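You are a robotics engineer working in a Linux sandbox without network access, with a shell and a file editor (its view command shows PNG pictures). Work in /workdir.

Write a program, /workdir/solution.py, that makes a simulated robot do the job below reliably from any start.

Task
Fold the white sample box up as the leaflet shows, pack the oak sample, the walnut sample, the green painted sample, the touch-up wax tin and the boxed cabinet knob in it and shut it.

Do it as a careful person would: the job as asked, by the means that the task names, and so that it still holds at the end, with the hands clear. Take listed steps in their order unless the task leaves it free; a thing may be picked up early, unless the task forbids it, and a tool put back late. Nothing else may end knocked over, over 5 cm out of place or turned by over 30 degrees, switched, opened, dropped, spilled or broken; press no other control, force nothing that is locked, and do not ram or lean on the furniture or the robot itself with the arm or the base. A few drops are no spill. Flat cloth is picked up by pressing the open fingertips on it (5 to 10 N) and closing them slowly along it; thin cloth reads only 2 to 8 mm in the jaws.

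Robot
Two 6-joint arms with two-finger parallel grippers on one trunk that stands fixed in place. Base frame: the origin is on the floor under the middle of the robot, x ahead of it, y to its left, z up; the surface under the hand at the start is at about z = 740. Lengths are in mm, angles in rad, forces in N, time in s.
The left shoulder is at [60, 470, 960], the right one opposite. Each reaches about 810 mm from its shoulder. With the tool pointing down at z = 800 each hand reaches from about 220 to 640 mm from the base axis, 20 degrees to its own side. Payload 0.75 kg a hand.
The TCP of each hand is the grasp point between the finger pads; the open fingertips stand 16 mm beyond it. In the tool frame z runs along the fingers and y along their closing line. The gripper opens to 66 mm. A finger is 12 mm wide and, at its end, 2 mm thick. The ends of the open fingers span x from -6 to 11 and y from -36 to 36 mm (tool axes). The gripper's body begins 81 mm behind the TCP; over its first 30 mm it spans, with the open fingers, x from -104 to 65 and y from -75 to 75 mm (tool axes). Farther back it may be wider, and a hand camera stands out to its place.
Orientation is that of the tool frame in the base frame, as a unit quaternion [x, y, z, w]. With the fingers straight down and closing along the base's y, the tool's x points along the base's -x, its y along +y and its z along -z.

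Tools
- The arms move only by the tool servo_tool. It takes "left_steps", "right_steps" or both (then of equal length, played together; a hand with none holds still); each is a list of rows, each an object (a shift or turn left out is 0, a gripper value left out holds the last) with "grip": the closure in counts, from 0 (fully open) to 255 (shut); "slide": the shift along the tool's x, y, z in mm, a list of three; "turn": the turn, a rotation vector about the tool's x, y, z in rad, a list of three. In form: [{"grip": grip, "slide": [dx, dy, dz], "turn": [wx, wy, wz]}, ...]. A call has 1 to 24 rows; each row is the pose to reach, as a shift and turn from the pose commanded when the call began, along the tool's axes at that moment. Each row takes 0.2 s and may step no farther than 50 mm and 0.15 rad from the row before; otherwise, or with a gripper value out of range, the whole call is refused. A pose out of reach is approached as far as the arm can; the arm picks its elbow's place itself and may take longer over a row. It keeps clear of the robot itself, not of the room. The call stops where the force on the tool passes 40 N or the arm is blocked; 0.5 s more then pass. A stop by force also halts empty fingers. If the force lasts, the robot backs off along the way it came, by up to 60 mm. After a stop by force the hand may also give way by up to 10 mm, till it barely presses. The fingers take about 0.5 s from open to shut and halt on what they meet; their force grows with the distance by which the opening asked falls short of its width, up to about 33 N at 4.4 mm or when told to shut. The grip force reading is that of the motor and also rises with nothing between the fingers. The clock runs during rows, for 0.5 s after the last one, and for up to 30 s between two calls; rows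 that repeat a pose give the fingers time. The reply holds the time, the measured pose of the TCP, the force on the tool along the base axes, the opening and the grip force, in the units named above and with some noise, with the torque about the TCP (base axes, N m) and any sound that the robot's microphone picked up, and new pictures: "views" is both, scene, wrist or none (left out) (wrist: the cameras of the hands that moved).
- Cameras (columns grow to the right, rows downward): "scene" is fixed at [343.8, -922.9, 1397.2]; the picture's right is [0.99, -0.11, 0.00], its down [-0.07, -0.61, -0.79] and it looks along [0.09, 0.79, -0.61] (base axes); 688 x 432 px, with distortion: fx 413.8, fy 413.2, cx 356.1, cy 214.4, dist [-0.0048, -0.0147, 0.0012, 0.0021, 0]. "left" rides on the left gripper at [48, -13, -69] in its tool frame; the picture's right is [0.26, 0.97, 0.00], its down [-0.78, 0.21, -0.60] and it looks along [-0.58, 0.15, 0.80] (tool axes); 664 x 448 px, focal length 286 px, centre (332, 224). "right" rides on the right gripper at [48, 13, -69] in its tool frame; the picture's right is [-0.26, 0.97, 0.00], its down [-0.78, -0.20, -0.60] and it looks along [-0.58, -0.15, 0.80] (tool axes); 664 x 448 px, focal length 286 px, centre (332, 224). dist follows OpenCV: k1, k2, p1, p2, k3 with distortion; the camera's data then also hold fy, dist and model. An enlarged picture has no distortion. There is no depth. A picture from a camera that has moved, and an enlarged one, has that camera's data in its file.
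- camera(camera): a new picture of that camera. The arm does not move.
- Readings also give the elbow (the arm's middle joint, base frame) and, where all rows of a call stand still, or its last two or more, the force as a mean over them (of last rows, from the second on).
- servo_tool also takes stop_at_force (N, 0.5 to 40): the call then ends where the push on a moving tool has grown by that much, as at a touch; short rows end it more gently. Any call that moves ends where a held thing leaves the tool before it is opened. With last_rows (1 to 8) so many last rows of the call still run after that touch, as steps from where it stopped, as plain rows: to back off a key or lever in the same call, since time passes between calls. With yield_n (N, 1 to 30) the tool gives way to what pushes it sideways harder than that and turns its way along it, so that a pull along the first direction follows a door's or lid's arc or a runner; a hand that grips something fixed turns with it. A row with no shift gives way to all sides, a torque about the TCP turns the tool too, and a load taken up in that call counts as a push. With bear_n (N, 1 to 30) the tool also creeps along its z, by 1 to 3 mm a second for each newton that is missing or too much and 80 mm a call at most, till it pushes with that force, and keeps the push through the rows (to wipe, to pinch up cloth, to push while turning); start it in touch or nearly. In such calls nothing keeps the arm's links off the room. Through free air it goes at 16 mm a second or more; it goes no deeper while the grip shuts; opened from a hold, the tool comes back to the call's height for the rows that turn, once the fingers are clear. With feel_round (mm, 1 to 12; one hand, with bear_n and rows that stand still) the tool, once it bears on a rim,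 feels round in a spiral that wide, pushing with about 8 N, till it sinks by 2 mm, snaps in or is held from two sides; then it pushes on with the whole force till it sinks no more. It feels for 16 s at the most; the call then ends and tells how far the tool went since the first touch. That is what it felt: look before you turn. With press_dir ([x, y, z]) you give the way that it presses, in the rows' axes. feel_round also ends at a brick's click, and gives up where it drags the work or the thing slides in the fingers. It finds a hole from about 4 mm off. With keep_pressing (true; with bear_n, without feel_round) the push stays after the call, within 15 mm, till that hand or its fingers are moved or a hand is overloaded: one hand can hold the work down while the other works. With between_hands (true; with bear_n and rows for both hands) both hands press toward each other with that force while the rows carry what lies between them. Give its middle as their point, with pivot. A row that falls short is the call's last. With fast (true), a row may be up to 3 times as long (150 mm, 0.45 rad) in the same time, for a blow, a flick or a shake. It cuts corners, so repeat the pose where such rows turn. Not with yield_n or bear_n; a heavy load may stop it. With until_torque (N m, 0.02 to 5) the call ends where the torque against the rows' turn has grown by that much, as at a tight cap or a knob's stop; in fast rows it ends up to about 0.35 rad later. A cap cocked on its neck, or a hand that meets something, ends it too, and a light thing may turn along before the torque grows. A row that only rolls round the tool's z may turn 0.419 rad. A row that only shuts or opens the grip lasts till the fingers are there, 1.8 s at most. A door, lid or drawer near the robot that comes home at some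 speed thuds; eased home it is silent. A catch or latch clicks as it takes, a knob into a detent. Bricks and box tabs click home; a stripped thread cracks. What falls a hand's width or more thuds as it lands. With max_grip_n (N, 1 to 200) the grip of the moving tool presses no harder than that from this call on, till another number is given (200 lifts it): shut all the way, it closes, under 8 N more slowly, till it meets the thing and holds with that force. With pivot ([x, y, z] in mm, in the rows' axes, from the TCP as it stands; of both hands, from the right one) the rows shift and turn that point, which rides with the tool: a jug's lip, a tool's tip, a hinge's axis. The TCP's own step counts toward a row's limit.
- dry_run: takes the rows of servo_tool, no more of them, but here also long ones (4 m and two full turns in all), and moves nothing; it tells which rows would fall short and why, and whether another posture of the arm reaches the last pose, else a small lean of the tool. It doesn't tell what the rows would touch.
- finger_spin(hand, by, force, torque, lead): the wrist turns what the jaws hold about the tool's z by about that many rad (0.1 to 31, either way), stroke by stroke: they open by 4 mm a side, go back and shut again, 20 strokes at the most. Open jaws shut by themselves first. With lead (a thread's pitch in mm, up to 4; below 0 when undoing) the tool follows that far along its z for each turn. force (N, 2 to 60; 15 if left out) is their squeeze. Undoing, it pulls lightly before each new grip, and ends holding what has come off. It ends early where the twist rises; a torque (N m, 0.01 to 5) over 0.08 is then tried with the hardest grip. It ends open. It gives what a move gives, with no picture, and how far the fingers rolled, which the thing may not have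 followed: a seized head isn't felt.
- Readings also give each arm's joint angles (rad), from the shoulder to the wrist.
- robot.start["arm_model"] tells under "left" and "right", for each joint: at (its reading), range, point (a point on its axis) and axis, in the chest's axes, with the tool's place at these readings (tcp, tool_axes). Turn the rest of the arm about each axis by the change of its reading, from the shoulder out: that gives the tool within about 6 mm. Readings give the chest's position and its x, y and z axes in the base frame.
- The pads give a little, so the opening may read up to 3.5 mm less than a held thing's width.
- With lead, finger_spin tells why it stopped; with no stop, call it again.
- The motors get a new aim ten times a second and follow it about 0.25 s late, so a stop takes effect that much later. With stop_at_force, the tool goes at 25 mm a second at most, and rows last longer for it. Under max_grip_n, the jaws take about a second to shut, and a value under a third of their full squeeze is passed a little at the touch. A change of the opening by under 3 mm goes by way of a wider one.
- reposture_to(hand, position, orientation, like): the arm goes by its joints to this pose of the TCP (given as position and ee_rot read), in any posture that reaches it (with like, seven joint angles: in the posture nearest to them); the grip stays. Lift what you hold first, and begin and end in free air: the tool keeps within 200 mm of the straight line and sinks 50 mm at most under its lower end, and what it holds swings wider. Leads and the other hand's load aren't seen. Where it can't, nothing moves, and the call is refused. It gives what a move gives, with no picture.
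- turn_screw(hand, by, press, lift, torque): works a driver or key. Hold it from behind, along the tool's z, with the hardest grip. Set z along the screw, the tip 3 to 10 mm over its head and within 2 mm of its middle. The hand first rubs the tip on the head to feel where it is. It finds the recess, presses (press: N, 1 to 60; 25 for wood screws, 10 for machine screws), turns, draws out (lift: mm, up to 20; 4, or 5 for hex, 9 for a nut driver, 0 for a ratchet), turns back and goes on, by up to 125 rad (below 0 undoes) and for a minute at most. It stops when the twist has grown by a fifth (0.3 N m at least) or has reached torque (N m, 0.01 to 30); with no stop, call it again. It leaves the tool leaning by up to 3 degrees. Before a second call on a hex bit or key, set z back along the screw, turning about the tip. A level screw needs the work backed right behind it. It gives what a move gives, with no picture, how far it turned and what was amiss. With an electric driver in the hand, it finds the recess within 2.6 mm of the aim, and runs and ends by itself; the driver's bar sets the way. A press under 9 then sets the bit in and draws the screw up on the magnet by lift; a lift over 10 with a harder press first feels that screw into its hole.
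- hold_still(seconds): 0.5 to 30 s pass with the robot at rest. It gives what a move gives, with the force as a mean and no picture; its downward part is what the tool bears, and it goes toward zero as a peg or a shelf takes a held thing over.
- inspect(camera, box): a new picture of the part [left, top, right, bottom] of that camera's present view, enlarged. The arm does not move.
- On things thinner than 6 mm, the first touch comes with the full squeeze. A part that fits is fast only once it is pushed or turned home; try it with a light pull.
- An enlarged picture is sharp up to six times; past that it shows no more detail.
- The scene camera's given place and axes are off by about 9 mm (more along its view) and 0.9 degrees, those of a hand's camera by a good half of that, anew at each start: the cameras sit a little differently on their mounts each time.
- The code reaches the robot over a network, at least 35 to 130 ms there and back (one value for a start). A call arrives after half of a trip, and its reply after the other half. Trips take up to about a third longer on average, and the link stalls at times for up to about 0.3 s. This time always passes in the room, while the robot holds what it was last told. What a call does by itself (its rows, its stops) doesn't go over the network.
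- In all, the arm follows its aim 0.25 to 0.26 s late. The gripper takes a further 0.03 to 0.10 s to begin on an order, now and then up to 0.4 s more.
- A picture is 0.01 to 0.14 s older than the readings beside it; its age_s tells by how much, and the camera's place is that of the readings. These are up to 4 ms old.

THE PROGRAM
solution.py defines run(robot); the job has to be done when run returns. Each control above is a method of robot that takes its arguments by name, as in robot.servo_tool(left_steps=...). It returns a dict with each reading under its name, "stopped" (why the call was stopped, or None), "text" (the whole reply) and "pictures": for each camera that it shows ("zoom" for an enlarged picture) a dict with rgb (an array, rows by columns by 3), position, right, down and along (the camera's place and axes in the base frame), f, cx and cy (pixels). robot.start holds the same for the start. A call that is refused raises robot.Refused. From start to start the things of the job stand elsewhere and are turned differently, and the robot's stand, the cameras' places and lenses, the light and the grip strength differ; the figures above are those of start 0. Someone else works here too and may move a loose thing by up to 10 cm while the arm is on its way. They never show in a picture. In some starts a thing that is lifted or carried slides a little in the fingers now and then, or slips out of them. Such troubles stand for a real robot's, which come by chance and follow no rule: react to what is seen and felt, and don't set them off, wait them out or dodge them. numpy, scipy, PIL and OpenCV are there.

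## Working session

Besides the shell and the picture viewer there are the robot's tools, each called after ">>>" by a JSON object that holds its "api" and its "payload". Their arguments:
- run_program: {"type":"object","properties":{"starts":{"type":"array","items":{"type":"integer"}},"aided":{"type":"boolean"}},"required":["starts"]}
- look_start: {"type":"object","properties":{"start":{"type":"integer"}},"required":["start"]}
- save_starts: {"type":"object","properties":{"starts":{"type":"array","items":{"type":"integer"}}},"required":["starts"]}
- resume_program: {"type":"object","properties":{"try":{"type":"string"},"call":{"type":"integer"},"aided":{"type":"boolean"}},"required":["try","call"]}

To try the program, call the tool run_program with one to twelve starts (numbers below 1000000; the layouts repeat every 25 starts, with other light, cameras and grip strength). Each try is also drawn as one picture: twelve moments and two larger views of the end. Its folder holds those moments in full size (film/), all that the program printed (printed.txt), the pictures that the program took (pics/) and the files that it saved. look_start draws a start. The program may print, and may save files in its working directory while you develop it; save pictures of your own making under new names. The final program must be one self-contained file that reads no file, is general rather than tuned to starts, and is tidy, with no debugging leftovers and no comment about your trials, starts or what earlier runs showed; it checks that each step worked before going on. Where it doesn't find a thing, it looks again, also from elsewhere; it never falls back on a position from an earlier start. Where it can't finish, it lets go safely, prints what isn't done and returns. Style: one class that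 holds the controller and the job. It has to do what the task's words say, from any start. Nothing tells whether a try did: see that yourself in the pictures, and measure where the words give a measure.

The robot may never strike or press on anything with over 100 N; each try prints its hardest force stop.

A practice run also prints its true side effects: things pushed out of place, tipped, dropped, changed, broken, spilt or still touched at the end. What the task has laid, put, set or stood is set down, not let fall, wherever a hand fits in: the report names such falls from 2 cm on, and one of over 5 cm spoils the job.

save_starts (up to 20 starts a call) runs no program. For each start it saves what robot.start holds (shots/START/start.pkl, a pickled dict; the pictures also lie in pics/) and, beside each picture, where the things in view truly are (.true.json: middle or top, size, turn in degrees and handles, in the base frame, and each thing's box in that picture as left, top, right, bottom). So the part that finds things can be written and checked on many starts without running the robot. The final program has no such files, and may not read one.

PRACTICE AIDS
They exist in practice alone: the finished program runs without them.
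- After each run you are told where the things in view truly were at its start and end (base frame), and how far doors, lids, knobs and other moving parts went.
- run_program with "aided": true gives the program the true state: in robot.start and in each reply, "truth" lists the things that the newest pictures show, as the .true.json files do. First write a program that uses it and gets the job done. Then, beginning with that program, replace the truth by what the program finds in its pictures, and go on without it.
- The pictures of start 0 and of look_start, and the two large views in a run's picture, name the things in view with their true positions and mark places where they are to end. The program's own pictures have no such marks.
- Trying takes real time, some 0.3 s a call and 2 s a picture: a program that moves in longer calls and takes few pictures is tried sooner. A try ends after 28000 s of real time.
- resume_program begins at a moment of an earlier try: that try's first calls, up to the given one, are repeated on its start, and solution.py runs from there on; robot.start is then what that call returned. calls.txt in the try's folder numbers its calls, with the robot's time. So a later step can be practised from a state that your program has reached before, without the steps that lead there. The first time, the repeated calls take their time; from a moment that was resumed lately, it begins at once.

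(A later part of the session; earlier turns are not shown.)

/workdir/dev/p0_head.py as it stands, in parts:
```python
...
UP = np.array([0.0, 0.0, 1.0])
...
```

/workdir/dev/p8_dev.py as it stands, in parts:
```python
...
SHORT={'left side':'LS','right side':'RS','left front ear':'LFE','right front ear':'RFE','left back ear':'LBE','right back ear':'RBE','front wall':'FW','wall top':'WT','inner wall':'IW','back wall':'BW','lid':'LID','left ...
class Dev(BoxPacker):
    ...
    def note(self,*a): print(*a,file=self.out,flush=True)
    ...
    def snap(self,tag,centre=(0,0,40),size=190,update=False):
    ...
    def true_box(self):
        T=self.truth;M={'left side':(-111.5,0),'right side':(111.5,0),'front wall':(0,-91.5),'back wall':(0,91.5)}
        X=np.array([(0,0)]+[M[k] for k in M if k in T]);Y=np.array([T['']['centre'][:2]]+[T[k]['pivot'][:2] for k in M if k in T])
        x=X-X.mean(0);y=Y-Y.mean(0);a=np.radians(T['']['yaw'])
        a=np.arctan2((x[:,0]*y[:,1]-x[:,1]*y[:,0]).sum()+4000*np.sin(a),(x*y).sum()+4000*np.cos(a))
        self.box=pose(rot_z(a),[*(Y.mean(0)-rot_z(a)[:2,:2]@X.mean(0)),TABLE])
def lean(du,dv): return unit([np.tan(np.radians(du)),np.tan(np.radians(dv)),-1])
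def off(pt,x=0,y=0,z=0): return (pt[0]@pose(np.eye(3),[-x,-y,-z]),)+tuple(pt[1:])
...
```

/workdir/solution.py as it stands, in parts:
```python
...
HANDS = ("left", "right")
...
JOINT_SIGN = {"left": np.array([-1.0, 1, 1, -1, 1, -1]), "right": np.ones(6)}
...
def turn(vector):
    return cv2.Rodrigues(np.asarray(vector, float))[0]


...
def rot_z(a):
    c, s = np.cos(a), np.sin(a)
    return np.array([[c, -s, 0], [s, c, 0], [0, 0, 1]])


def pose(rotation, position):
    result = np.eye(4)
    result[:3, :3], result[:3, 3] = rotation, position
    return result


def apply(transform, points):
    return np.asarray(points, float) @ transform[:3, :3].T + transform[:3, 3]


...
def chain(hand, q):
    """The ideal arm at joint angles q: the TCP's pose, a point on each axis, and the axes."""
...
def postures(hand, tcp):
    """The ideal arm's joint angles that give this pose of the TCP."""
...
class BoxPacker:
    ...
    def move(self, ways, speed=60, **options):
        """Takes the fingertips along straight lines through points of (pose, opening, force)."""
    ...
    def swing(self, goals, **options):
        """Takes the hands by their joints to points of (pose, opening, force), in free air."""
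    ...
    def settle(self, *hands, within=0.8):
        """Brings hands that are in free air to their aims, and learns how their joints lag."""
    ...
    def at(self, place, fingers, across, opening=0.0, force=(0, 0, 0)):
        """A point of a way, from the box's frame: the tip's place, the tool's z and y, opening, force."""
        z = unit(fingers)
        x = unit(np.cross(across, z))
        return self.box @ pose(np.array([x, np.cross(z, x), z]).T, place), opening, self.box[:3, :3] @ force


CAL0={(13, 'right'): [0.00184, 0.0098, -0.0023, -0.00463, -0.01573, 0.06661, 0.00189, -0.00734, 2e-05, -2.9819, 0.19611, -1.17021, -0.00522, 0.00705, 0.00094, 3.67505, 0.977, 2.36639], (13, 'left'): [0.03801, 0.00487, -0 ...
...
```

```bash
cd /workdir; cat dev/p7_cal.py dev/p8_dev.py dev/show.sh dev/mont.py; cat dev/vis0.py; tail -60 solution.py
```

```text
CAL0={(13, 'right'): [0.00184, 0.0098, -0.0023, -0.00463, -0.01573, 0.06661, 0.00189, -0.00734, 2e-05, -2.9819, 0.19611, -1.17021, -0.00522, 0.00705, 0.00094, 3.67505, 0.977, 2.36639], (13, 'left'): [0.03801, 0.00487, -0.00498, -0.10304, 0.01657, -0.00862, -0.00453, -0.00507, 0.00021, 0.85158, 3.63844, -0.10922, -0.00564, -0.00584, -0.00033, 2.60445, 0.87476, -2.92823], (10, 'right'): [-0.01754, -0.00387, 0.00124, 0.05318, -0.01042, -0.01746, 0.0033, 0.0037, -0.00014, -1.8816, -2.49943, -1.78475, 0.00176, 0.00181, -0.00058, 1.78001, 1.60231, 4.06504], (10, 'left'): [0.00226, 8e-05, 0.01124, -0.00295, -0.01718, 0.05411, 0.0046, -0.00435, 2e-05, -0.25171, -0.75812, 2.70937, -0.00019, 0.003, 0.00094, -5.41045, 0.74057, 7.24466], (0, 'right'): [0.00787, -0.00359, 0.00431, -0.02876, 0.00612, -0.09795, -0.00301, 0.00156, 7e-05, 2.38648, 1.34664, -0.38686, 0.00145, 0.00112, -0.001, 5.11487, 3.7308, -2.30591]}

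import pickle, json, os, time
np.set_printoptions(precision=1, suppress=True, linewidth=200)
SHORT={'left side':'LS','right side':'RS','left front ear':'LFE','right front ear':'RFE','left back ear':'LBE','right back ear':'RBE','front wall':'FW','wall top':'WT','inner wall':'IW','back wall':'BW','lid':'LID','left lid wing':'LW','right lid wing':'RW','lid flap':'FLAP'}
class Dev(BoxPacker):
    def __init__(self,robot):
        super().__init__(robot);self.out=open('notes.txt','w');self.n=0;self.truth={};self.scene=None
    def note(self,*a): print(*a,file=self.out,flush=True)
    def local(self,h): return apply(np.linalg.inv(self.box),self.tip(h)[:3,3])
    def snap(self,tag,centre=(0,0,40),size=190,update=False):
        if self.scene is None: self.scene=self.robot.start['pictures'].get('scene') or self.robot.camera(camera='scene')['pictures']['scene']
        sc=self.scene;c=apply(self.box,centre)-sc['position'];z=c@sc['along'];u=c@sc['right']/z*sc['f']+sc['cx'];v=c@sc['down']/z*sc['f']+sc['cy'];w=size/z*sc['f']
        r=self.robot.inspect(camera='scene',box=[int(max(0,u-w)),int(max(0,v-w)),int(min(688,u+w)),int(min(432,v+w))])
        self.n+=1;cv2.imwrite('s%03d_%s.jpg'%(self.n,tag.replace(' ','_')),r['pictures']['zoom']['rgb'][...,::-1])
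        T={t['name'].replace('white sample box','').strip():t for t in r.get('truth',[])};self.truth=T
        b=T.get('',{})
        self.note(self.n,tag,'t%.0f'%self.reading['time_s'],'L',self.local('left'),self.reading['left_opening'],'R',self.local('right'),self.reading['right_opening'],'|',str([b.get('centre'),b.get('yaw'),b.get('tilt')]).replace('.0',''),' '.join('%s%d'%(s,T[k]['now']) for k,s in SHORT.items() if k in T and abs(T[k]['now'])>=1))
        if update: self.true_box()
    def true_box(self):
        T=self.truth;M={'left side':(-111.5,0),'right side':(111.5,0),'front wall':(0,-91.5),'back wall':(0,91.5)}
        X=np.array([(0,0)]+[M[k] for k in M if k in T]);Y=np.array([T['']['centre'][:2]]+[T[k]['pivot'][:2] for k in M if k in T])
        x=X-X.mean(0);y=Y-Y.mean(0);a=np.radians(T['']['yaw'])
        a=np.arctan2((x[:,0]*y[:,1]-x[:,1]*y[:,0]).sum()+4000*np.sin(a),(x*y).sum()+4000*np.cos(a))
        self.box=pose(rot_z(a),[*(Y.mean(0)-rot_z(a)[:2,:2]@X.mean(0)),TABLE])
def lean(du,dv): return unit([np.tan(np.radians(du)),np.tan(np.radians(dv)),-1])
def off(pt,x=0,y=0,z=0): return (pt[0]@pose(np.eye(3),[-x,-y,-z]),)+tuple(pt[1:])
def drag(s,B,f=5,mu=.6,n=3):
    P={'right':(-30,-50),'left':(-30,200)}
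    for k in range(n):
        d,a=gap(s.box,B)
        if d<4 and a<.02: break
        pt=lambda h,z,F=(0,0,0):s.at((*P[h],z),lean(0,0),(0,1,0),10,F)
        s.move({h:[pt(h,15),pt(h,3),pt(h,3,(0,0,-f))] for h in HANDS})
        F={h:B[:3,:3].T@(unit(apply(B,(*P[h],0))-apply(s.box,(*P[h],0)))*mu*f-UP*f) for h in HANDS}
        w={h:[pt(h,3,F[h])] for h in HANDS};s.box=B
        s.move({h:w[h]+[pt(h,3,F[h]),pt(h,3,F[h]),pt(h,3),pt(h,20)] for h in HANDS},speed=40);s.snap('drag',update=True)
#!/bin/bash
# show.sh cols scale [glob]
cd /workdir; d=${D:-$(ls -d runs/* | tail -1)}; [ -z "$Q" ] && cat $d/notes.txt; python3 dev/mont.py ${1:-4} ${2:-0.6} $(eval ls $d/${3:-s*.jpg})
import sys
from PIL import Image,ImageDraw
def mont(F,out='/tmp/m.png',cols=3,scale=1.0):
    I=[Image.open(f).convert('RGB') if isinstance(f,str) else Image.fromarray(f) for f in F]
    w=int(max(i.width for i in I)*scale);h=int(max(i.height for i in I)*scale)
    W=Image.new('RGB',(w*cols,h*((len(I)+cols-1)//cols)))
    for k,(i,f) in enumerate(zip(I,F)):
        i=i.resize((int(i.width*scale),int(i.height*scale)),Image.LANCZOS)
        ImageDraw.Draw(i).text((3,3),f.split('/')[-1] if isinstance(f,str) else str(k),fill=(255,0,0))
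        W.paste(i,(w*(k%cols),h*(k//cols)))
    W.save(out)
if __name__=='__main__': mont(sys.argv[3:],cols=int(sys.argv[1]),scale=float(sys.argv[2]))
exec(open('/workdir/dev/lib0.py').read());exec(open('/workdir/dev/kin.py').read())
import cv2,sys
sys.path.insert(0,'/workdir/dev')
from mont import mont
HALF=np.array([(0,-206),(44,-206),(46,-209.3),(77,-209.3),(79,-206),(105.5,-206),(109,-153.5),(109,-146.5),(113,-146.5),(113,-91.5),(114.5,-91.5),(114.5,-148),(154.5,-148),(164.5,-128),(164.5,-90),(166.5,-90),(166.5,90),(164.5,90),(164.5,128),(154.5,148),(114.5,148),(114.5,90),(111.5,90),(111.5,146.5),(108.5,146.5),(108.5,152),(120,157),(131,167),(141,181),(154.5,207),(154.5,297),(108.5,314.5),(108.5,320),(102.5,321),(91,368),(0,368)],float)
SLOT=np.array([(43,-87.2),(43,-82),(80,-82),(80,-87.2)],float)
def outline(half=HALF,slot=SLOT,step=5):
    P=[];N=[];I=[];F=[]
    segs=[(half[i],half[i+1]) for i in range(len(half)-1)]+[(slot[i],slot[(i+1)%4]) for i in range(4)]
    for k,(a,b) in enumerate(segs):
        L=np.linalg.norm(b-a)
        if L<4.5: continue
        n=max(1,int(L/step));d=(b-a)/L
        for t in (np.arange(n)+.5)/n:
            for s in(1,-1):
                p=a+(b-a)*t;P.append([s*p[0],p[1],3]);N.append([s*d[1],-d[0],0]);I.append(k);F.append(t)
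    return np.array(P),np.array(N),np.array(I),np.array(F)
def camT(p): 
    R=np.array([p['right'],p['down'],p['along']]).T;u,_,v=np.linalg.svd(R);return T_(u@v,p['position'])
def proj(C,p,X):
    Y=(X-C[:3,3])@C[:3,:3];z=np.maximum(Y[...,2],1)
    return np.stack([Y[...,0]/z*p['f']+p['cx']-.5,Y[...,1]/z*p['f']+p['cy']-.5],-1)
def samp(im,xy): return cv2.remap(im,xy[...,0].astype('f4'),xy[...,1].astype('f4'),cv2.INTER_LINEAR,borderMode=cv2.BORDER_REPLICATE)
def edges(p,C,X,N,mask,rng):
    im=p['rgb'].astype('f4');H,W=mask.shape
    x=proj(C,p,X);t=proj(C,p,X+np.cross(N,[0,0,1]))-x;o=proj(C,p,X+N)-x
    n=np.stack([t[:,1],-t[:,0]],-1);n/=np.linalg.norm(n,axis=1,keepdims=True)+1e-9;n*=np.sign((n*o).sum(1))[:,None]
    s=np.arange(-rng-3,rng+3.01,.5);xy=x[:,None]+n[:,None]*s[None,:,None]
    tt=np.stack([n[:,1],-n[:,0]],-1)[:,None]
    v=sum(samp(im,xy+k*tt) for k in(-1.5,0,1.5))/3
    bad=(samp(mask.astype('f4'),xy)>0)|(xy[...,0]<1)|(xy[...,0]>W-2)|(xy[...,1]<1)|(xy[...,1]>H-2)
    B=v[...,2]+8;ratio=B/(v[...,0]+8)
    g=(B[:,4:-8]-B[:,8:-4])/B[:,1:-11]
    ok=(ratio[:,:-12]>.72)&~bad[:,:-12]&~bad[:,12:]&(B[:,1:-11]>60)
    sc=np.where(ok,np.minimum(g,1),0)*(1-.4*np.abs(s[6:-6])/rng)
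    k=np.clip(sc.argmax(1),1,sc.shape[1]-2);i=np.arange(len(X))
    d=(B[:,5:-7]-B[:,7:-5])
    for _ in range(3):
        k=np.clip(k+np.stack([d[i,k-1],d[i,k],d[i,k+1]]).argmax(0)-1,1,sc.shape[1]-2)
    a,b,c=d[i,k-1],d[i,k],d[i,k+1];off=s[6:-6][k]+.5*np.clip((a-c)/(2*(a-2*b+c)-1e-6),-1,1)
    good=(sc.max(1)>.2)&~bad[:,len(s)//2]&((X-C[:3,3])@C[:3,2]>20)
    return good,x+n*off[:,None],n
def pert(C,d,c): 
    R=rv(d[:3]);return T_(R@C[:3,:3],R@(C[:3,3]-c)+c+d[3:])
def fitcam(p,C0,c,X,N,mask):
    d=np.zeros(6);sig=np.array([.06]*3+[8]*3)
    for rng in(35,35,25,25,15,15,8,8,4,3,3):
        good,y,n=edges(p,pert(C0,d,c),X,N,mask,rng)
        f=lambda d:((proj(pert(C0,d,c),p,X[good])-y[good])*n[good]).sum(1)
        for it in range(4):
            r=f(d);J=np.stack([(f(d+np.eye(6)[k]*sig*1e-3)-r)*1e3 for k in range(6)],1)
            s=rng/6;w=1/(1+(r/s)**2)/s**2/3
            A=J.T@(J*w[:,None])+np.eye(6)
            d=d-sig*np.linalg.solve(A,J.T@(w*r)+d/sig)
    return d,np.sqrt(np.diag(np.linalg.inv(A)))*sig,good,y,n,f(d)
def blankT(s):
    c,a=pickle.load(open('/workdir/dev/blankposes.pkl','rb'))[s%25];return T_(Rz(a),[*c,740])
def measT(r,h): return T_(Rot.from_quat(r[h+'_ee_rot']).as_matrix(),r[h+'_position'])
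        super().__init__(robot);self.out=open('notes.txt','w');self.n=0;self.truth={};self.scene=None
    def note(self,*a): print(*a,file=self.out,flush=True)
    def local(self,h): return apply(np.linalg.inv(self.box),self.tip(h)[:3,3])
    def snap(self,tag,centre=(0,0,40),size=190,update=False):
        if self.scene is None: self.scene=self.robot.start['pictures'].get('scene') or self.robot.camera(camera='scene')['pictures']['scene']
        sc=self.scene;c=apply(self.box,centre)-sc['position'];z=c@sc['along'];u=c@sc['right']/z*sc['f']+sc['cx'];v=c@sc['down']/z*sc['f']+sc['cy'];w=size/z*sc['f']
        r=self.robot.inspect(camera='scene',box=[int(max(0,u-w)),int(max(0,v-w)),int(min(688,u+w)),int(min(432,v+w))])
        self.n+=1;cv2.imwrite('s%03d_%s.jpg'%(self.n,tag.replace(' ','_')),r['pictures']['zoom']['rgb'][...,::-1])
        T={t['name'].replace('white sample box','').strip():t for t in r.get('truth',[])};self.truth=T
        b=T.get('',{})
        self.note(self.n,tag,'t%.0f'%self.reading['time_s'],'L',self.local('left'),self.reading['left_opening'],'R',self.local('right'),self.reading['right_opening'],'|',str([b.get('centre'),b.get('yaw'),b.get('tilt')]).replace('.0',''),' '.join('%s%d'%(s,T[k]['now']) for k,s in SHORT.items() if k in T and abs(T[k]['now'])>=1))
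        if update: self.true_box()
    def true_box(self):
        T=self.truth;M={'left side':(-111.5,0),'right side':(111.5,0),'front wall':(0,-91.5),'back wall':(0,91.5)}
        X=np.array([(0,0)]+[M[k] for k in M if k in T]);Y=np.array([T['']['centre'][:2]]+[T[k]['pivot'][:2] for k in M if k in T])
        x=X-X.mean(0);y=Y-Y.mean(0);a=np.radians(T['']['yaw'])
        a=np.arctan2((x[:,0]*y[:,1]-x[:,1]*y[:,0]).sum()+4000*np.sin(a),(x*y).sum()+4000*np.cos(a))
        self.box=pose(rot_z(a),[*(Y.mean(0)-rot_z(a)[:2,:2]@X.mean(0)),TABLE])
def lean(du,dv): return unit([np.tan(np.radians(du)),np.tan(np.radians(dv)),-1])
def off(pt,x=0,y=0,z=0): return (pt[0]@pose(np.eye(3),[-x,-y,-z]),)+tuple(pt[1:])
def drag(s,B,f=5,mu=.6,n=3):
    P={'right':(-30,-50),'left':(-30,200)}
    for k in range(n):
        d,a=gap(s.box,B)
        if d<4 and a<.02: break
        pt=lambda h,z,F=(0,0,0):s.at((*P[h],z),lean(0,0),(0,1,0),10,F)
        s.move({h:[pt(h,15),pt(h,3),pt(h,3,(0,0,-f))] for h in HANDS})
        F={h:B[:3,:3].T@(unit(apply(B,(*P[h],0))-apply(s.box,(*P[h],0)))*mu*f-UP*f) for h in HANDS}
        w={h:[pt(h,3,F[h])] for h in HANDS};s.box=B
        s.move({h:w[h]+[pt(h,3,F[h]),pt(h,3,F[h]),pt(h,3),pt(h,20)] for h in HANDS},speed=40);s.snap('drag',update=True)
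def run(robot):
    s=Dev(robot)
    for h in HANDS: s.errors[h]=np.array(CAL0[13,h])
    s.errors['left'][11]-=1.3;s.errors['right'][11]+=1
    s.box=pose(rot_z(0),[401.9,-25.7,740])
    L=lambda z,f=0:s.at((20,70,z),lean(20,-20),(1,1,0),4,(0,0,-f))
    def R(a,r,f=0,fz=0,dz=0,t=35,o=50,u=140):
        c,n=np.cos(np.radians(a)),np.sin(np.radians(a))
        return off(s.at((u,-88.2-r*c,1+r*n+dz),lean(0,t),(0,1,0),o,(0,f*c,-f*n-fz)),y=-o/2)
    s.swing({'left':L(80),'right':R(0,67,dz=60)})
    s.move({'left':[L(15),L(5),L(5,20)]})
    C=((120,-80,20),110);h='right'
    for F in(2,3.5,5):
        s.move({h:[R(0,70,dz=20),R(0,67,dz=8)]});s.settle(h)
        s.move({h:[R(0,67),R(0,67,0,3),R(0,60,0,3),R(0,60,F/2,3),R(0,60,F,3),R(0,60,F,2),R(8,60,F),R(20,60,F),R(30,60,F*.7)]},speed=25);s.snap('lift%d'%F,*C,update=True)
        if s.truth['right front ear']['now']>8: break
    else: return
    s.move({h:[R(45,60,1.5),R(48,42,1)]},speed=25);s.snap('in',*C)
    for a in(70,90,110,130):
        s.move({h:[R(50,40),R(a,40)]},speed=40);s.snap('fold%d'%a,*C)
        s.move({h:[R(60,40),R(10,40)]},speed=40);s.snap('rel',*C)
    s.reading=robot.hold_still(seconds=10);s.snap('wait',*C)
    s.move({h:[R(50,40,t=20),R(88,30,t=20,u=150),R(88,30,t=20,u=150,o=0),R(88,30,t=20,u=150,o=0)]},speed=40);s.snap('grip',*C)
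    def G(a,o=0):
        c,n=np.cos(np.radians(a)),np.sin(np.radians(a))
        return s.at((111.5+38.5*c-30*n,-88.2,1.5+38.5*n+30*c),lean(a/3,20),(0,1,0),o)
    for a in(20,45,70,90,110):
        s.move({h:[G(a)]},speed=25);s.snap('side%d'%a,*C)
    s.move({h:[G(110,50)]*3},speed=25);s.snap('open',*C)
    s.reading=robot.hold_still(seconds=10);s.snap('wait',*C)
```

View /workdir/start0/pics/000_scene.png

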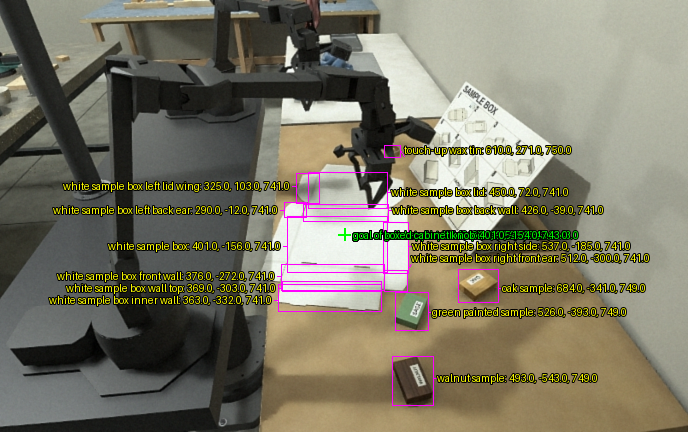

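```bash
cd /workdir; dev/show.sh 5 0.45; ls runs/013_start13 runs/013_start13/film pics | head -60; cat shots/13/pics/*scene*.true.json | head -c 6000
```

```text
1 lift2 t12 L [18.7 72.8  4.4] 4.6 R [ 135.4 -111.2   45.7] 49.9 | [[402, -26, 741], 0, 0] RFE1
2 lift3 t18 L [18.7 73.   4.4] 4.6 R [ 139.1 -120.9   41. ] 50.2 | [[402, -26, 741], 0, 0] RFE26
3 in t20 L [18.7 72.9  4.4] 4.6 R [138.  -93.   45.6] 49.9 | [[402, -26, 741], 0, 0] RFE13
4 fold70 t21 L [18.7 72.9  4.4] 4.6 R [140.1 -81.4  52.3] 49.9 | [[402, -26, 741], 0, 0] RFE13
5 rel t23 L [18.7 72.9  4.4] 4.6 R [ 140.5 -104.8   23.7] 49.9 | [[402, -26, 741], 0, 0] RFE7
6 fold90 t25 L [18.7 72.9  4.4] 4.6 R [139.8 -67.4  56.2] 49.9 | [[402, -26, 741], 0, 0] RFE10
7 rel t27 L [18.7 72.9  4.4] 4.6 R [ 140.6 -104.9   24.3] 49.9 | [[402, -26, 741], 0, 0] RFE8
8 fold110 t29 L [18.7 72.8  4.4] 4.6 R [139.9 -53.7  53.7] 49.9 | [[402, -26, 741], 0, 0] RFE10
9 rel t31 L [18.7 72.8  4.4] 4.6 R [ 140.9 -104.9   24.1] 49.9 | [[402, -26, 741], 0, 0] RFE7
10 fold130 t34 L [18.8 72.8  4.4] 4.6 R [140.  -42.   46.6] 49.9 | [[402, -26, 741], 0, 0] RFE10
11 rel t36 L [18.8 72.8  4.4] 4.6 R [ 140.3 -105.1   23.5] 49.9 | [[402, -26, 741], 0, 0] RFE7
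12 wait t47 L [18.8 72.7  4.4] 4.6 R [ 139.4 -106.5   21.1] 49.9 | [[402, -26, 741], 0, 0] RFE3
13 grip t50 L [18.8 72.8  4.5] 4.6 R [149.7 -89.6  25.1] 0.0 | [[402, -26, 741], 0, 0] RFE10
14 side20 t51 L [18.8 72.8  4.5] 4.6 R [137.6 -88.3  38.8] 0.0 | [[402, -26, 741], 0, 0] RFE10
15 side45 t53 L [18.8 72.8  4.5] 4.6 R [117.3 -88.6  47.5] 0.0 | [[402, -26, 741], 0, 0] RFE10
16 side70 t54 L [18.8 72.8  4.5] 4.6 R [ 96.9 -88.3  47.2] 0.0 | [[402, -26, 741], 0, 0] RFE10
17 side90 t55 L [18.8 72.8  4.5] 4.6 R [ 81.4 -87.8  41. ] 0.0 | [[402, -26, 741], 0, 0] RFE10
18 side110 t57 L [18.8 72.8  4.5] 4.6 R [ 70.6 -86.7  30.5] 0.0 | [[402, -26, 741], 0, 0] RFE10
19 open t60 L [18.8 72.8  4.5] 4.6 R [ 70.5 -87.2  29.3] 49.9 | [[402, -26, 741], 0, 0] RFE10
20 wait t70 L [18.9 72.8  4.5] 4.6 R [ 68.8 -88.3  27. ] 49.9 | [[402, -26, 741], 0, 0] RFE10
pics:

runs/013_start13:
calls.txt
film
film.png
notes.txt
pics
printed.txt
s001_lift2.jpg
s002_lift3.jpg
s003_in.jpg
s004_fold70.jpg
s005_rel.jpg
s006_fold90.jpg
s007_rel.jpg
s008_fold110.jpg
s009_rel.jpg
s010_fold130.jpg
s011_rel.jpg
s012_wait.jpg
s013_grip.jpg
s014_side20.jpg
s015_side45.jpg
s016_side70.jpg
s017_side90.jpg
s018_side110.jpg
s019_open.jpg
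s020_wait.jpg
solution.py

runs/013_start13/film:
00_0s.png
01_6s.png
02_12s.png
03_18s.png
04_25s.png
05_31s.png
06_36s.png
07_47s.png
08_53s.png
09_60s.png
10_70s.png
11_70s.png
{"time_s": 0.0, "things": [{"name": "white sample box", "centre": [402.0, -26.0, 741.0], "size": [223.0, 183.0, 3.0], "yaw": 0.0, "tilt": 0, "foot_top_z": [740.0, 743.0], "box": [335, 187, 457, 307]}, {"name": "oak sample", "centre": [318.0, -321.0, 749.0], "size": [72.0, 46.0, 19.0], "yaw": 34.0, "tilt": 0, "foot_top_z": [740.0, 759.0], "box": [490, 335, 521, 377]}, {"name": "white sample box inside", "top": [402.0, -24.0, 743.0], "size": [196.0, 146.0], "yaw": 0.0}, {"name": "walnut sample", "centre": [674.0, -273.0, 749.0], "size": [72.0, 46.0, 19.0], "yaw": -25.0, "tilt": 0, "foot_top_z": [740.0, 759.0], "box": [542, 198, 582, 230]}, {"name": "green painted sample", "centre": [477.0, -297.0, 749.0], "size": [72.0, 46.0, 19.0], "yaw": 20.0, "tilt": 0, "foot_top_z": [740.0, 759.0]}, {"name": "touch-up wax tin", "centre": [464.0, 543.0, 750.0], "size": [51.0, 51.0, 20.0], "yaw": -27.0, "tilt": 0, "foot_top_z": [740.0, 760.0], "box": [218, 94, 240, 114]}, {"name": "boxed cabinet knob", "centre": [399.0, 433.0, 752.0], "size": [66.0, 44.0, 24.0], "yaw": 70.0, "tilt": 0, "foot_top_z": [740.0, 764.0], "box": [228, 124, 258, 155]}, {"name": "white sample box left front ear", "centre": [263.0, -143.0, 741.0], "handles": [[273.0, -166.0, 741.0]], "moves": "turns", "axis": [-1.0, 0.0, 0.0], "pivot": [262.0, -114.0, 741.0], "now": -0.0, "shut_open": [90.0, 0.0], "box": [391, 307, 430, 341]}, {"name": "white sample box front wall", "centre": [402.0, -145.0, 741.0], "moves": "turns", "axis": [-1.0, 0.0, 0.0], "pivot": [402.0, -117.0, 741.0], "now": -0.0, "shut_open": [90.0, 0.0], "box": [407, 238, 470, 324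]}, {"name": "white sample box wall top", "centre": [402.0, -176.0, 741.0], "moves": "turns", "axis": [-1.0, 0.0, 0.0], "pivot": [402.0, -172.0, 741.0], "now": -0.0, "shut_open": [90.0, 0.0], "box": [431, 253, 481, 324]}, {"name": "white sample box lid", "centre": [402.0, 208.0, 741.0], "moves": "turns", "axis": [1.0, 0.0, 0.0], "pivot": [402.0, 121.0, 741.0], "now": 0.0, "shut_open": [90.0, 0.0], "box": [256, 141, 374, 241]}, {"name": "white sample box inner wall", "centre": [402.0, -206.0, 741.0], "handles": [[401.0, -225.0, 741.0]], "moves": "turns", "axis": [-1.0, 0.0, 0.0], "pivot": [402.0, -179.0, 741.0], "now": -0.0, "shut_open": [90.0, 0.0], "box": [434, 254, 501, 339]}, {"name": "white sample box left lid wing", "centre": [274.0, 211.0, 741.0], "handles": [[256.0, 224.0, 741.0]], "moves": "turns", "axis": [0.0, 1.0, 0.0], "pivot": [295.0, 208.0, 741.0], "now": 0.0, "shut_open": [90.0, 0.0], "box": [251, 202, 314, 245]}, {"name": "white sample box left side", "centre": [263.0, -26.0, 741.0], "moves": "turns", "axis": [0.0, 1.0, 0.0], "pivot": [290.0, -26.0, 741.0], "now": 0.0, "shut_open": [90.0, 0.0], "box": [320, 258, 405, 327]}, {"name": "white sample box back wall", "centre": [402.0, 94.0, 741.0], "moves": "turns", "axis": [1.0, 0.0, 0.0], "pivot": [402.0, 66.0, 741.0], "now": -0.0, "shut_open": [90.0, 0.0], "box": [315, 175, 394, 257]}, {"name": "white sample box lid flap", "centre": [402.0, 317.0, 741.0], "handles": [[402.0, 333.0, 741.0]], "moves": "turns", "axis": [1.0, 0.0, 0.0], "pivot": [402.0, 294.0, 741.0], "now": 0.0, "shut_open": [90.0, 0.0], "box": [247, 136, 315, 198]}]}
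```

```bash
cd /workdir; head -12 runs/013_start13/calls.txt; tail -2 runs/013_start13/calls.txt; cat runs/013_start13/printed.txt | head; ls runs/013_start13/pics | head -5
```

```text
1 2.4 s servo_tool
2 4.3 s servo_tool
3 5.7 s servo_tool
4 6.5 s servo_tool
5 7.2 s servo_tool
6 8.0 s servo_tool
7 8.7 s servo_tool
8 12.1 s servo_tool
9 12.2 s inspect
10 13.3 s servo_tool
11 14.1 s servo_tool
12 14.8 s servo_tool
49 70.2 s hold_still
50 70.3 s inspect
000_left.json
000_left.png
000_right.json
000_right.png
000_scene.json
```

```bash
cd /workdir; cat > dev/mk.sh <<'E'
#!/bin/bash
# dev build: parts + experiment on stdin;  mk.sh [run-number snap-number] embeds the saved state
cd /workdir; cat dev/p[0-8]*.py > solution.py
python3 - "$@" <<'P' >> solution.py
import sys,glob,pickle
if len(sys.argv)>2:
    d=sorted(glob.glob('runs/%s*'%sys.argv[1].zfill(3)))[0];S=pickle.load(open(d+'/states.pkl','rb'))[int(sys.argv[2])]
    print('STATE=%r'%S);print('resume',d,'call',pickle.loads(S)['calls'],file=sys.stderr)
else: print('STATE=None')
P
cat >> solution.py; python3 -c "import ast;ast.parse(open('solution.py').read())"
E
python3 - <<'E'
p='/workdir/dev/p8_dev.py';t=open(p).read()
t=t.replace('''class Dev(BoxPacker):
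    def __init__(self,robot):
        super().__init__(robot);self.out=open('notes.txt','w');self.n=0;self.truth={};self.scene=None
''','''class Counting:
    def __init__(self,robot): self._r=robot;self.start=robot.start;self.Refused=robot.Refused;self.calls=0
    def __getattr__(self,k):
        def f(**a):
            r=getattr(self._r,k)(**a);self.calls+=1;return r
        return f
class Dev(BoxPacker):
    def __init__(self,robot):
        super().__init__(Counting(robot));self.out=open('notes.txt','w');self.n=0;self.truth={};self.scene=None;self.states={}
        if STATE:
            d=pickle.loads(STATE);self.robot.calls=d.pop('calls');self.__dict__.update(d)
    def save(self):
        d={k:v for k,v in self.__dict__.items() if k not in('robot','out','states','reading')};d['calls']=self.robot.calls
        self.states[self.n]=pickle.dumps(d);pickle.dump(self.states,open('states.pkl','wb'))
    def cal13(s):
        for h in HANDS: s.errors[h]=np.array(CAL0[13,h])
        s.errors['left'][11]-=1.3;s.errors['right'][11]+=1
        s.box=pose(rot_z(0),[401.9,-25.7,740])
    def ang(s,k): return next((s.truth[n]['now'] for n,a in SHORT.items() if a==k and n in s.truth),None)
''')
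t=t.replace("""self.scene=self.robot.start['pictures'].get('scene') or self.robot.camera(camera='scene')['pictures']['scene']""","""self.scene={k:v for k,v in (self.robot.start['pictures'].get('scene') or self.robot.camera(camera='scene')['pictures']['scene']).items() if k!='rgb'}""")
t=t.replace("        if update: self.true_box()\n","        if update and '' in T: self.true_box()\n        self.save()\n")
t+='''def cs(a): return np.cos(np.radians(a)),np.sin(np.radians(a))
'''
open(p,'w').write(t)
E
dev/mk.sh <<'E'
def run(robot):
    s=Dev(robot);s.cal13()
    L=lambda z,f=0:s.at((20,70,z),lean(20,-20),(1,1,0),4,(0,0,-f))
    def R(a,r,f=0,fz=0,dz=0,t=35,o=50,u=140):
        c,n=cs(a)
        return off(s.at((u,-88.2-r*c,1+r*n+dz),lean(0,t),(0,1,0),o,(0,f*c,-f*n-fz)),y=-o/2)
    s.swing({'left':L(80),'right':R(0,67,dz=60)})
    s.move({'left':[L(15),L(5),L(5,20)]})
    C=((120,-80,20),110);h='right'
    for F in(4,5):
        s.move({h:[R(0,70,dz=20),R(0,67,dz=8)]});s.settle(h)
        s.move({h:[R(0,67),R(0,67,0,3),R(0,60,0,3),R(0,60,F/2,3),R(0,60,F,3),R(0,60,F,2),R(8,60,F),R(20,60,F),R(28,60,F*.7),R(28,62,0),R(24,72)]},speed=25);s.snap('lift%d'%F,*C,update=True)
        if s.ang('RFE')>6: break
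    else: return
    s.move({h:[R(10,72,t=45),R(2,70,t=45),R(1,66,t=45),R(2,48,t=45)]},speed=30);s.snap('under',*C)
    s.move({h:[R(15,42,t=45),R(40,38)]},speed=30);s.snap('in',*C)
    for a in(70,90,110):
        s.move({h:[R(50,38),R(a,38)]},speed=40);s.snap('fold%d'%a,*C)
        s.move({h:[R(60,38),R(10,40)]},speed=40);s.snap('rel',*C)
    s.reading=s.robot.hold_still(seconds=10);s.snap('wait',*C)
    s.move({h:[R(40,40,t=20),s.at((150,-88.2,31),lean(0,20),(0,1,0),50)]+[s.at((150,-88.2,31),lean(0,20),(0,1,0),0)]*3},speed=40);s.snap('grip',*C)
    def G(a,o=0):
        c,n=cs(a)
        return s.at((111.5+38.5*c-30*n,-88.2,1.5+38.5*n+30*c),lean(a/3,20),(0,1,0),o)
    for a in(20,45,70,90,110):
        s.move({h:[G(a)]},speed=25);s.snap('side%d'%a,*C)
    s.move({h:[G(110,50)]*3},speed=25);s.snap('open',*C)
    s.reading=s.robot.hold_still(seconds=10);s.snap('wait',*C)
E
```

```text
(no output)
```

>>> {"api": "run_program", "payload": {"starts": [13], "aided": true}}

```text
start 13: the program ran to its end; ended at 21 s after 16 calls; force stops 0; side effects: sample box is still touched; picture: runs/014_start13/film.png
truly, at the start (base frame, mm): white sample box middle [402.0, -26.0, 741.0], turned 0.0 degrees; oak sample middle [318.0, -321.0, 749.0], turned 34.0 degrees; white sample box inside top [402.0, -24.0, 743.0], turned 0.0 degrees; walnut sample middle [674.0, -273.0, 749.0], turned -25.0 degrees; green painted sample middle [477.0, -297.0, 749.0], turned 20.0 degrees; touch-up wax tin middle [464.0, 543.0, 750.0], turned -27.0 degrees; boxed cabinet knob middle [399.0, 433.0, 752.0], turned 70.0 degrees; white sample box left front ear middle [263.0, -143.0, 741.0], turned to -0.0 degrees (shut 90.0, open 0.0); white sample box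 front wall middle [402.0, -145.0, 741.0], turned to -0.0 degrees (shut 90.0, open 0.0); white sample box wall top middle [402.0, -176.0, 741.0], turned to -0.0 degrees (shut 90.0, open 0.0); white sample box lid middle [402.0, 208.0, 741.0], turned to 0.0 degrees (shut 90.0, open 0.0); white sample box inner wall middle [402.0, -206.0, 741.0], turned to -0.0 degrees (shut 90.0, open 0.0); white sample box left lid wing middle [274.0, 211.0, 741.0], turned to 0.0 degrees (shut 90.0, open 0.0); white sample box left side middle [263.0, -26.0, 741.0], turned to 0.0 degrees (shut 90.0, open 0.0); white sample box back wall middle [402.0, 94.0, 741.0], turned to -0.0 degrees (shut 90.0, open 0.0); white sample box lid flap middle [402.0, 317.0, 741.0], turned to 0.0 degrees (shut 90.0, open 0.0)
truly, at the end (base frame, mm): white sample box middle [402.0, -26.0, 741.0], turned 0.0 degrees; oak sample middle [318.0, -321.0, 749.0], turned 34.0 degrees; white sample box inside top [402.0, -24.0, 743.0], turned 0.0 degrees; walnut sample middle [674.0, -273.0, 749.0], turned -25.0 degrees; green painted sample middle [477.0, -297.0, 749.0], turned 20.0 degrees; touch-up wax tin middle [464.0, 543.0, 750.0], turned -27.0 degrees; boxed cabinet knob middle [399.0, 433.0, 752.0], turned 70.0 degrees; white sample box back wall middle [402.0, 94.0, 741.0], turned to 0.1 degrees (shut 90.0, open 0.0); white sample box right front ear middle [541.0, -143.0, 744.0], turned to 5.2 degrees (shut 90.0, open 0.0); white sample box right back ear middle [541.0, 92.0, 742.0], turned to 0.1 degrees (shut 90.0, open 0.0); white sample box right side middle [541.0, -26.0, 742.0], turned to 0.1 degrees (shut 90.0, open 0.0); white sample box wall top middle [402.0, -176.0, 742.0], turned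 to -0.0 degrees (shut 90.0, open 0.0); white sample box front wall middle [402.0, -145.0, 742.0], turned to -0.0 degrees (shut 90.0, open 0.0); white sample box inner wall middle [402.0, -206.0, 742.0], turned to -0.0 degrees (shut 90.0, open 0.0); white sample box lid middle [402.0, 208.0, 742.0], turned to -0.1 degrees (shut 90.0, open 0.0); white sample box left back ear middle [263.0, 92.0, 742.0], turned to 0.1 degrees (shut 90.0, open 0.0)
truly, parts that move: white sample box left front ear turns from 90 (shut) to 0 (open) degrees: -0 at the start, -0 to -0 on the way, -0 at the end; white sample box front wall turns from 90 (shut) to 0 (open) degrees: -0 at the start, -0 to -0 on the way, -0 at the end; white sample box wall top turns from 90 (shut) to 0 (open) degrees: -0 at the start, -0 to -0 on the way, -0 at the end; white sample box lid turns from 90 (shut) to 0 (open) degrees: 0 at the start, -0.1 to 0 on the way, -0.1 at the end; white sample box inner wall turns from 90 (shut) to 0 (open) degrees: -0 at the start, -0 to -0 on the way, -0 at the end; white sample box left lid wing turns from 90 (shut) to 0 (open) degrees: 0 at the start, 0 to 0 on the way, 0 at the end; white sample box left side turns from 90 (shut) to 0 (open) degrees: 0 at the start, 0 to 0 on the way, 0 at the end; white sample box back wall turns from 90 (shut) to 0 (open) degrees: -0 at the start, -0 to 0.1 on the way, 0.1 at the end
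```

```bash
cd /workdir; dev/show.sh 6 0.45
```

```text
1 lift4 t13 L [18.8 72.   4.6] 4.6 R [ 139.4 -131.7   46.5] 49.9 | [[402, -26, 741], 0, 0] 
2 lift5 t21 L [18.9 72.1  4.5] 4.6 R [ 138.4 -133.6   42.8] 49.9 | [[402, -26, 741], 0, 0] RFE5
```

View /tmp/m.png

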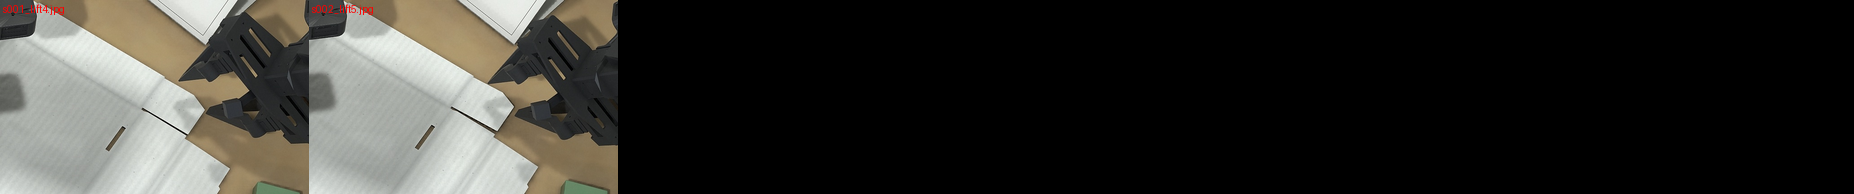

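```bash
cd /workdir; cat >> dev/p8_dev.py <<'E'
def piv(s,H,d,sign,a,span,o,f=0,dz=0,inset=3):
    c,n=cs(a);d=np.array([*d,0.]);e=d*c+UP*n
    return s.at(np.array([*H,3+dz])-inset*d+e*span/2,d*n-UP*c,sign*e,o,(0,0,-f))
E
dev/mk.sh <<'E'
def run(robot):
    s=Dev(robot);s.cal13()
    h='right';C=((110,0,30),130)
    P=lambda *a,**k:piv(s,(111.5,-30),(1,0),-1,*a,**k)
    s.swing({'left':s.at((-20,200,150),lean(0,-20),(1,1,0),4),h:P(-2,64,64,dz=60)})
    s.move({h:[P(-2,64,64,dz=8)]});s.settle(h);s.snap('above',*C)
    s.move({h:[P(-2,64,64),P(-2,64,64,4),P(-2,64,64,15)]},speed=25);s.snap('press',*C)
    s.move({h:[P(-2,58,52,15)]*4},speed=25,max_grip_n=12);s.snap('pinch',*C);s.note(s.reading['right_finger_force'])
    for a in(5,15,30,45):
        s.move({h:[P(a,58,52,15)]},speed=25);s.snap('piv%d'%a,*C);s.note(s.reading['right_finger_force'])
    s.move({h:[P(45,58,52,3),P(45,66,66,3),P(45,66,66,0,dz=10),P(30,66,66,0,dz=50)]},speed=40);s.snap('rel',*C)
E
```

```text
(no output)
```

>>> {"api": "run_program", "payload": {"starts": [13], "aided": true}}

```text
start 13: the program crashed; ended at 0 s after 0 calls; force stops 0; side effects: none; picture: runs/015_start13/film.png
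truly, at the start (base frame, mm): white sample box middle [402.0, -26.0, 741.0], turned 0.0 degrees; oak sample middle [318.0, -321.0, 749.0], turned 34.0 degrees; white sample box inside top [402.0, -24.0, 743.0], turned 0.0 degrees; walnut sample middle [674.0, -273.0, 749.0], turned -25.0 degrees; green painted sample middle [477.0, -297.0, 749.0], turned 20.0 degrees; touch-up wax tin middle [464.0, 543.0, 750.0], turned -27.0 degrees; boxed cabinet knob middle [399.0, 433.0, 752.0], turned 70.0 degrees; white sample box left front ear middle [263.0, -143.0, 741.0], turned to -0.0 degrees (shut 90.0, open 0.0); white sample box front wall middle [402.0, -145.0, 741.0], turned to -0.0 degrees (shut 90.0, open 0.0); white sample box wall top middle [402.0, -176.0, 741.0], turned to -0.0 degrees (shut 90.0, open 0.0); white sample box lid middle [402.0, 208.0, 741.0], turned to 0.0 degrees (shut 90.0, open 0.0); white sample box inner wall middle [402.0, -206.0, 741.0], turned to -0.0 degrees (shut 90.0, open 0.0); white sample box left lid wing middle [274.0, 211.0, 741.0], turned to 0.0 degrees (shut 90.0, open 0.0); white sample box left side middle [263.0, -26.0, 741.0], turned to 0.0 degrees (shut 90.0, open 0.0); white sample box back wall middle [402.0, 94.0, 741.0], turned to -0.0 degrees (shut 90.0, open 0.0); white sample box lid flap middle [402.0, 317.0, 741.0], turned to 0.0 degrees (shut 90.0, open 0.0)
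truly, at the end (base frame, mm): white sample box middle [402.0, -26.0, 741.0], turned 0.0 degrees; oak sample middle [318.0, -321.0, 749.0], turned 34.0 degrees; white sample box inside top [402.0, -24.0, 743.0], turned 0.0 degrees; walnut sample middle [674.0, -273.0, 749.0], turned -25.0 degrees; green painted sample middle [477.0, -297.0, 749.0], turned 20.0 degrees; touch-up wax tin middle [464.0, 543.0, 750.0], turned -27.0 degrees; boxed cabinet knob middle [399.0, 433.0, 752.0], turned 70.0 degrees; white sample box left front ear middle [263.0, -143.0, 741.0], turned to -0.0 degrees (shut 90.0, open 0.0); white sample box front wall middle [402.0, -145.0, 741.0], turned to -0.0 degrees (shut 90.0, open 0.0); white sample box wall top middle [402.0, -176.0, 741.0], turned to -0.0 degrees (shut 90.0, open 0.0); white sample box lid middle [402.0, 208.0, 741.0], turned to 0.0 degrees (shut 90.0, open 0.0); white sample box inner wall middle [402.0, -206.0, 741.0], turned to -0.0 degrees (shut 90.0, open 0.0); white sample box left lid wing middle [274.0, 211.0, 741.0], turned to 0.0 degrees (shut 90.0, open 0.0); white sample box left side middle [263.0, -26.0, 741.0], turned to 0.0 degrees (shut 90.0, open 0.0); white sample box back wall middle [402.0, 94.0, 741.0], turned to -0.0 degrees (shut 90.0, open 0.0); white sample box lid flap middle [402.0, 317.0, 741.0], turned to 0.0 degrees (shut 90.0, open 0.0)
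truly, parts that move: white sample box left front ear turns from 90 (shut) to 0 (open) degrees: -0 at the start, -0 to -0 on the way, -0 at the end; white sample box front wall turns from 90 (shut) to 0 (open) degrees: -0 at the start, -0 to -0 on the way, -0 at the end; white sample box wall top turns from 90 (shut) to 0 (open) degrees: -0 at the start, -0 to -0 on the way, -0 at the end; white sample box lid turns from 90 (shut) to 0 (open) degrees: 0 at the start, 0 to 0 on the way, 0 at the end; white sample box inner wall turns from 90 (shut) to 0 (open) degrees: -0 at the start, -0 to -0 on the way, -0 at the end; white sample box left lid wing turns from 90 (shut) to 0 (open) degrees: 0 at the start, 0 to 0 on the way, 0 at the end; white sample box left side turns from 90 (shut) to 0 (open) degrees: 0 at the start, 0 to 0 on the way, 0 at the end; white sample box back wall turns from 90 (shut) to 0 (open) degrees: -0 at the start, -0 to -0 on the way, -0 at the end
Traceback (most recent call last):
  File "solution.py", line 311, in run
    s.swing({'left':s.at((-20,200,150),lean(0,-20),(1,1,0),4),h:P(-2,64,64,dz=60)})
    ~~~~~~~^^^^^^^^^^^^^^^^^^^^^^^^^^^^^^^^^^^^^^^^^^^^^^^^^^^^^^^^^^^^^^^^^^^^^^^^
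  File "solution.py", line 217, in swing
    raise Unfinished("a hand cannot reach")
<run_path>.Unfinished: a hand cannot reach
```

```bash
cd /workdir; dev/show.sh 4 0.6
```

```text
ls: cannot access 'runs/015_start13/s*.jpg': No such file or directory
Traceback (most recent call last):
  File "/workdir/dev/mont.py", line 12, in <module>
    if __name__=='__main__': mont(sys.argv[3:],cols=int(sys.argv[1]),scale=float(sys.argv[2]))
                             ~~~~^^^^^^^^^^^^^^^^^^^^^^^^^^^^^^^^^^^^^^^^^^^^^^^^^^^^^^^^^^^^^
  File "/workdir/dev/mont.py", line 5, in mont
    w=int(max(i.width for i in I)*scale);h=int(max(i.height for i in I)*scale)
          ~~~^^^^^^^^^^^^^^^^^^^^
ValueError: max() iterable argument is empty
```

View /tmp/m.png

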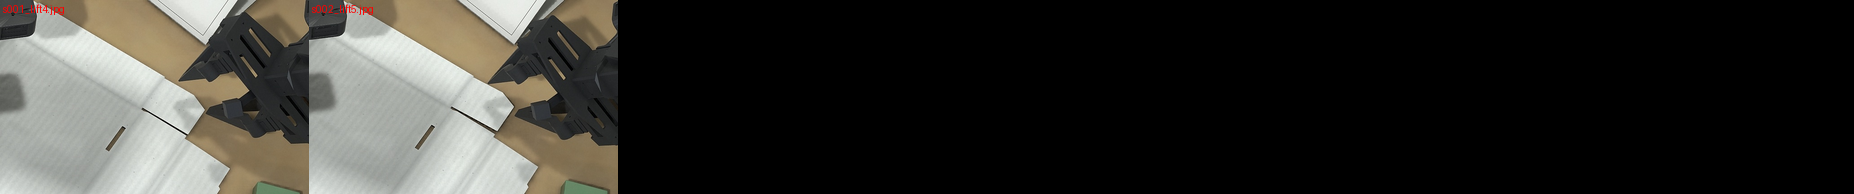

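```bash
cd /workdir; cat > dev/fake.py <<'E'
# kinematic stand-in: checks reach, slab clearance and hand-hand distance
import sys,pickle,runpy,os,numpy as np,traceback
from scipy.spatial.transform import Rotation
from scipy.spatial.distance import cdist
os.makedirs('/tmp/fk',exist_ok=True);os.chdir('/tmp/fk')
G=runpy.run_path('/workdir/solution.py');globals().update({k:G[k] for k in 'HANDS chain postures pose turn JOINT_SIGN apply'.split()})
def hull(o):
    P=[]
    for z,(x0,x1),t in((16,(-3,8),2),(-10,(-10,15),12),(-45,(-22,28),24)):
        P+=[(x,s*(o/2+k),z) for x in(x0,x1) for s in(1,-1) for k in(0,t)]
    P+=[(x,y,z) for x in(-30,0,30) for y in(-75,-40,0,40,75) for z in(-81,-110)]
    P+=[(x,y,z) for x in(-104,-70,65) for y in(-22,22) for z in(-75,-110)]
    P+=[(x,y,z) for x in(-35,35) for y in(-35,35) for z in(-140,-170,-200,-225)]
    return np.array(P,float)
class Robot:
    class Refused(Exception): pass
    def __init__(s,n):
        s.start=pickle.load(open('/workdir/shots/%d/start.pkl'%n,'rb'));s.r=dict(s.start);s.n=0;s.q={};s.o={}
        for h in HANDS: s.q[h]=np.delete(s.r[h+'_joint angles'],2)*JOINT_SIGN[h];s.o[h]=66
        s.T={h:chain(h,s.q[h])[0] for h in HANDS}
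        if G.get('STATE'):
            d=pickle.loads(G['STATE']);s.T=dict(d['sent']);s.q=dict(d['aim']);s.o=dict(d['opening'])
    def servo_tool(s,**a):
        s.n+=1;near=1e9;slab=1e9;low=1e9
        for i in range(len(a.get('left_steps') or a['right_steps'])):
            if i==0: T0=dict(s.T)
            P={}
            for h in HANDS:
                if h+'_steps' in a:
                    r=a[h+'_steps'][i];s.T[h]=T0[h]@pose(turn(r['turn']),r['slide']);s.o[h]=66*(1-r['grip']/255)
                    Q=postures(h,s.T[h])
                    if Q: s.q[h]=min(Q,key=lambda q:abs(q-s.q[h]).sum())
                    else: print('call',s.n,h,'command out of reach')
                P[h]=apply(s.T[h],hull(s.o[h]));slab=min(slab,np.maximum(P[h][:,0]-185,P[h][:,2]-833).min());low=min(low,P[h][16:,2].min()-740)
            near=min(near,cdist(*P.values()).min())
        if near<25 or slab<8 or low<5: print('call',s.n,'after snap',s.__dict__.get('k',0),'hands %.0f slab %.0f low %.0f'%(near,slab,low))
        return s.read()
    def read(s,**a):
        for h in HANDS:
            s.r[h+'_position']=s.T[h][:3,3];s.r[h+'_ee_rot']=Rotation.from_matrix(s.T[h][:3,:3]).as_quat();s.r[h+'_joint angles']=np.insert(s.q[h]*JOINT_SIGN[h],2,0);s.r[h+'_opening']=s.o[h]
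        s.r['stopped']=None;s.r['text']='';return dict(s.r)
    hold_still=camera=read
    def inspect(s,**a): s.k=s.__dict__.get('k',0)+1;return {'pictures':{'zoom':{'rgb':np.zeros((9,9,3),'u1')}}}
try: G['run'](Robot(int(os.environ.get('S',13))));print('fake ok')
except Exception: print(''.join(traceback.format_exc().splitlines(True)[-9:]))
E
echo 'python3 dev/fake.py' >> dev/mk.sh
dev/mk.sh <<'E'
def run(robot):
    s=Dev(robot);s.cal13()
    h='right';C=((-110,0,30),130)
    P=lambda *a,**k:piv(s,(-111.5,-30),(-1,0),1,*a,**k)
    s.swing({'left':s.at((-20,200,150),lean(0,-20),(1,1,0),4),h:P(-2,64,64,dz=60)})
    s.move({h:[P(-2,64,64,dz=8)]});s.settle(h);s.snap('above',*C)
    s.move({h:[P(-2,64,64),P(-2,64,64,4),P(-2,64,64,15)]},speed=25);s.snap('press',*C)
    s.move({h:[P(-2,58,52,15)]*4},speed=25,max_grip_n=12);s.snap('pinch',*C);s.note(s.reading['right_finger_force'])
    for a in(5,15,30,45):
        s.move({h:[P(a,58,52,15)]},speed=25);s.snap('piv%d'%a,*C);s.note(s.reading['right_finger_force'])
    s.move({h:[P(45,58,52,3),P(45,66,66,3),P(45,66,66,0,dz=10),P(30,66,66,0,dz=50)]},speed=40);s.snap('rel',*C)
E
```

```text
call 2 after snap 0 hands 135 slab 6 low 64
call 4 after snap 0 hands 158 slab 6 low 63
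call 6 after snap 0 hands 158 slab 6 low 63
call 7 after snap 1 hands 158 slab -9 low 40
call 8 after snap 2 hands 159 slab -0 low 44
call 9 after snap 3 hands 155 slab 3 low 42
fake ok
```

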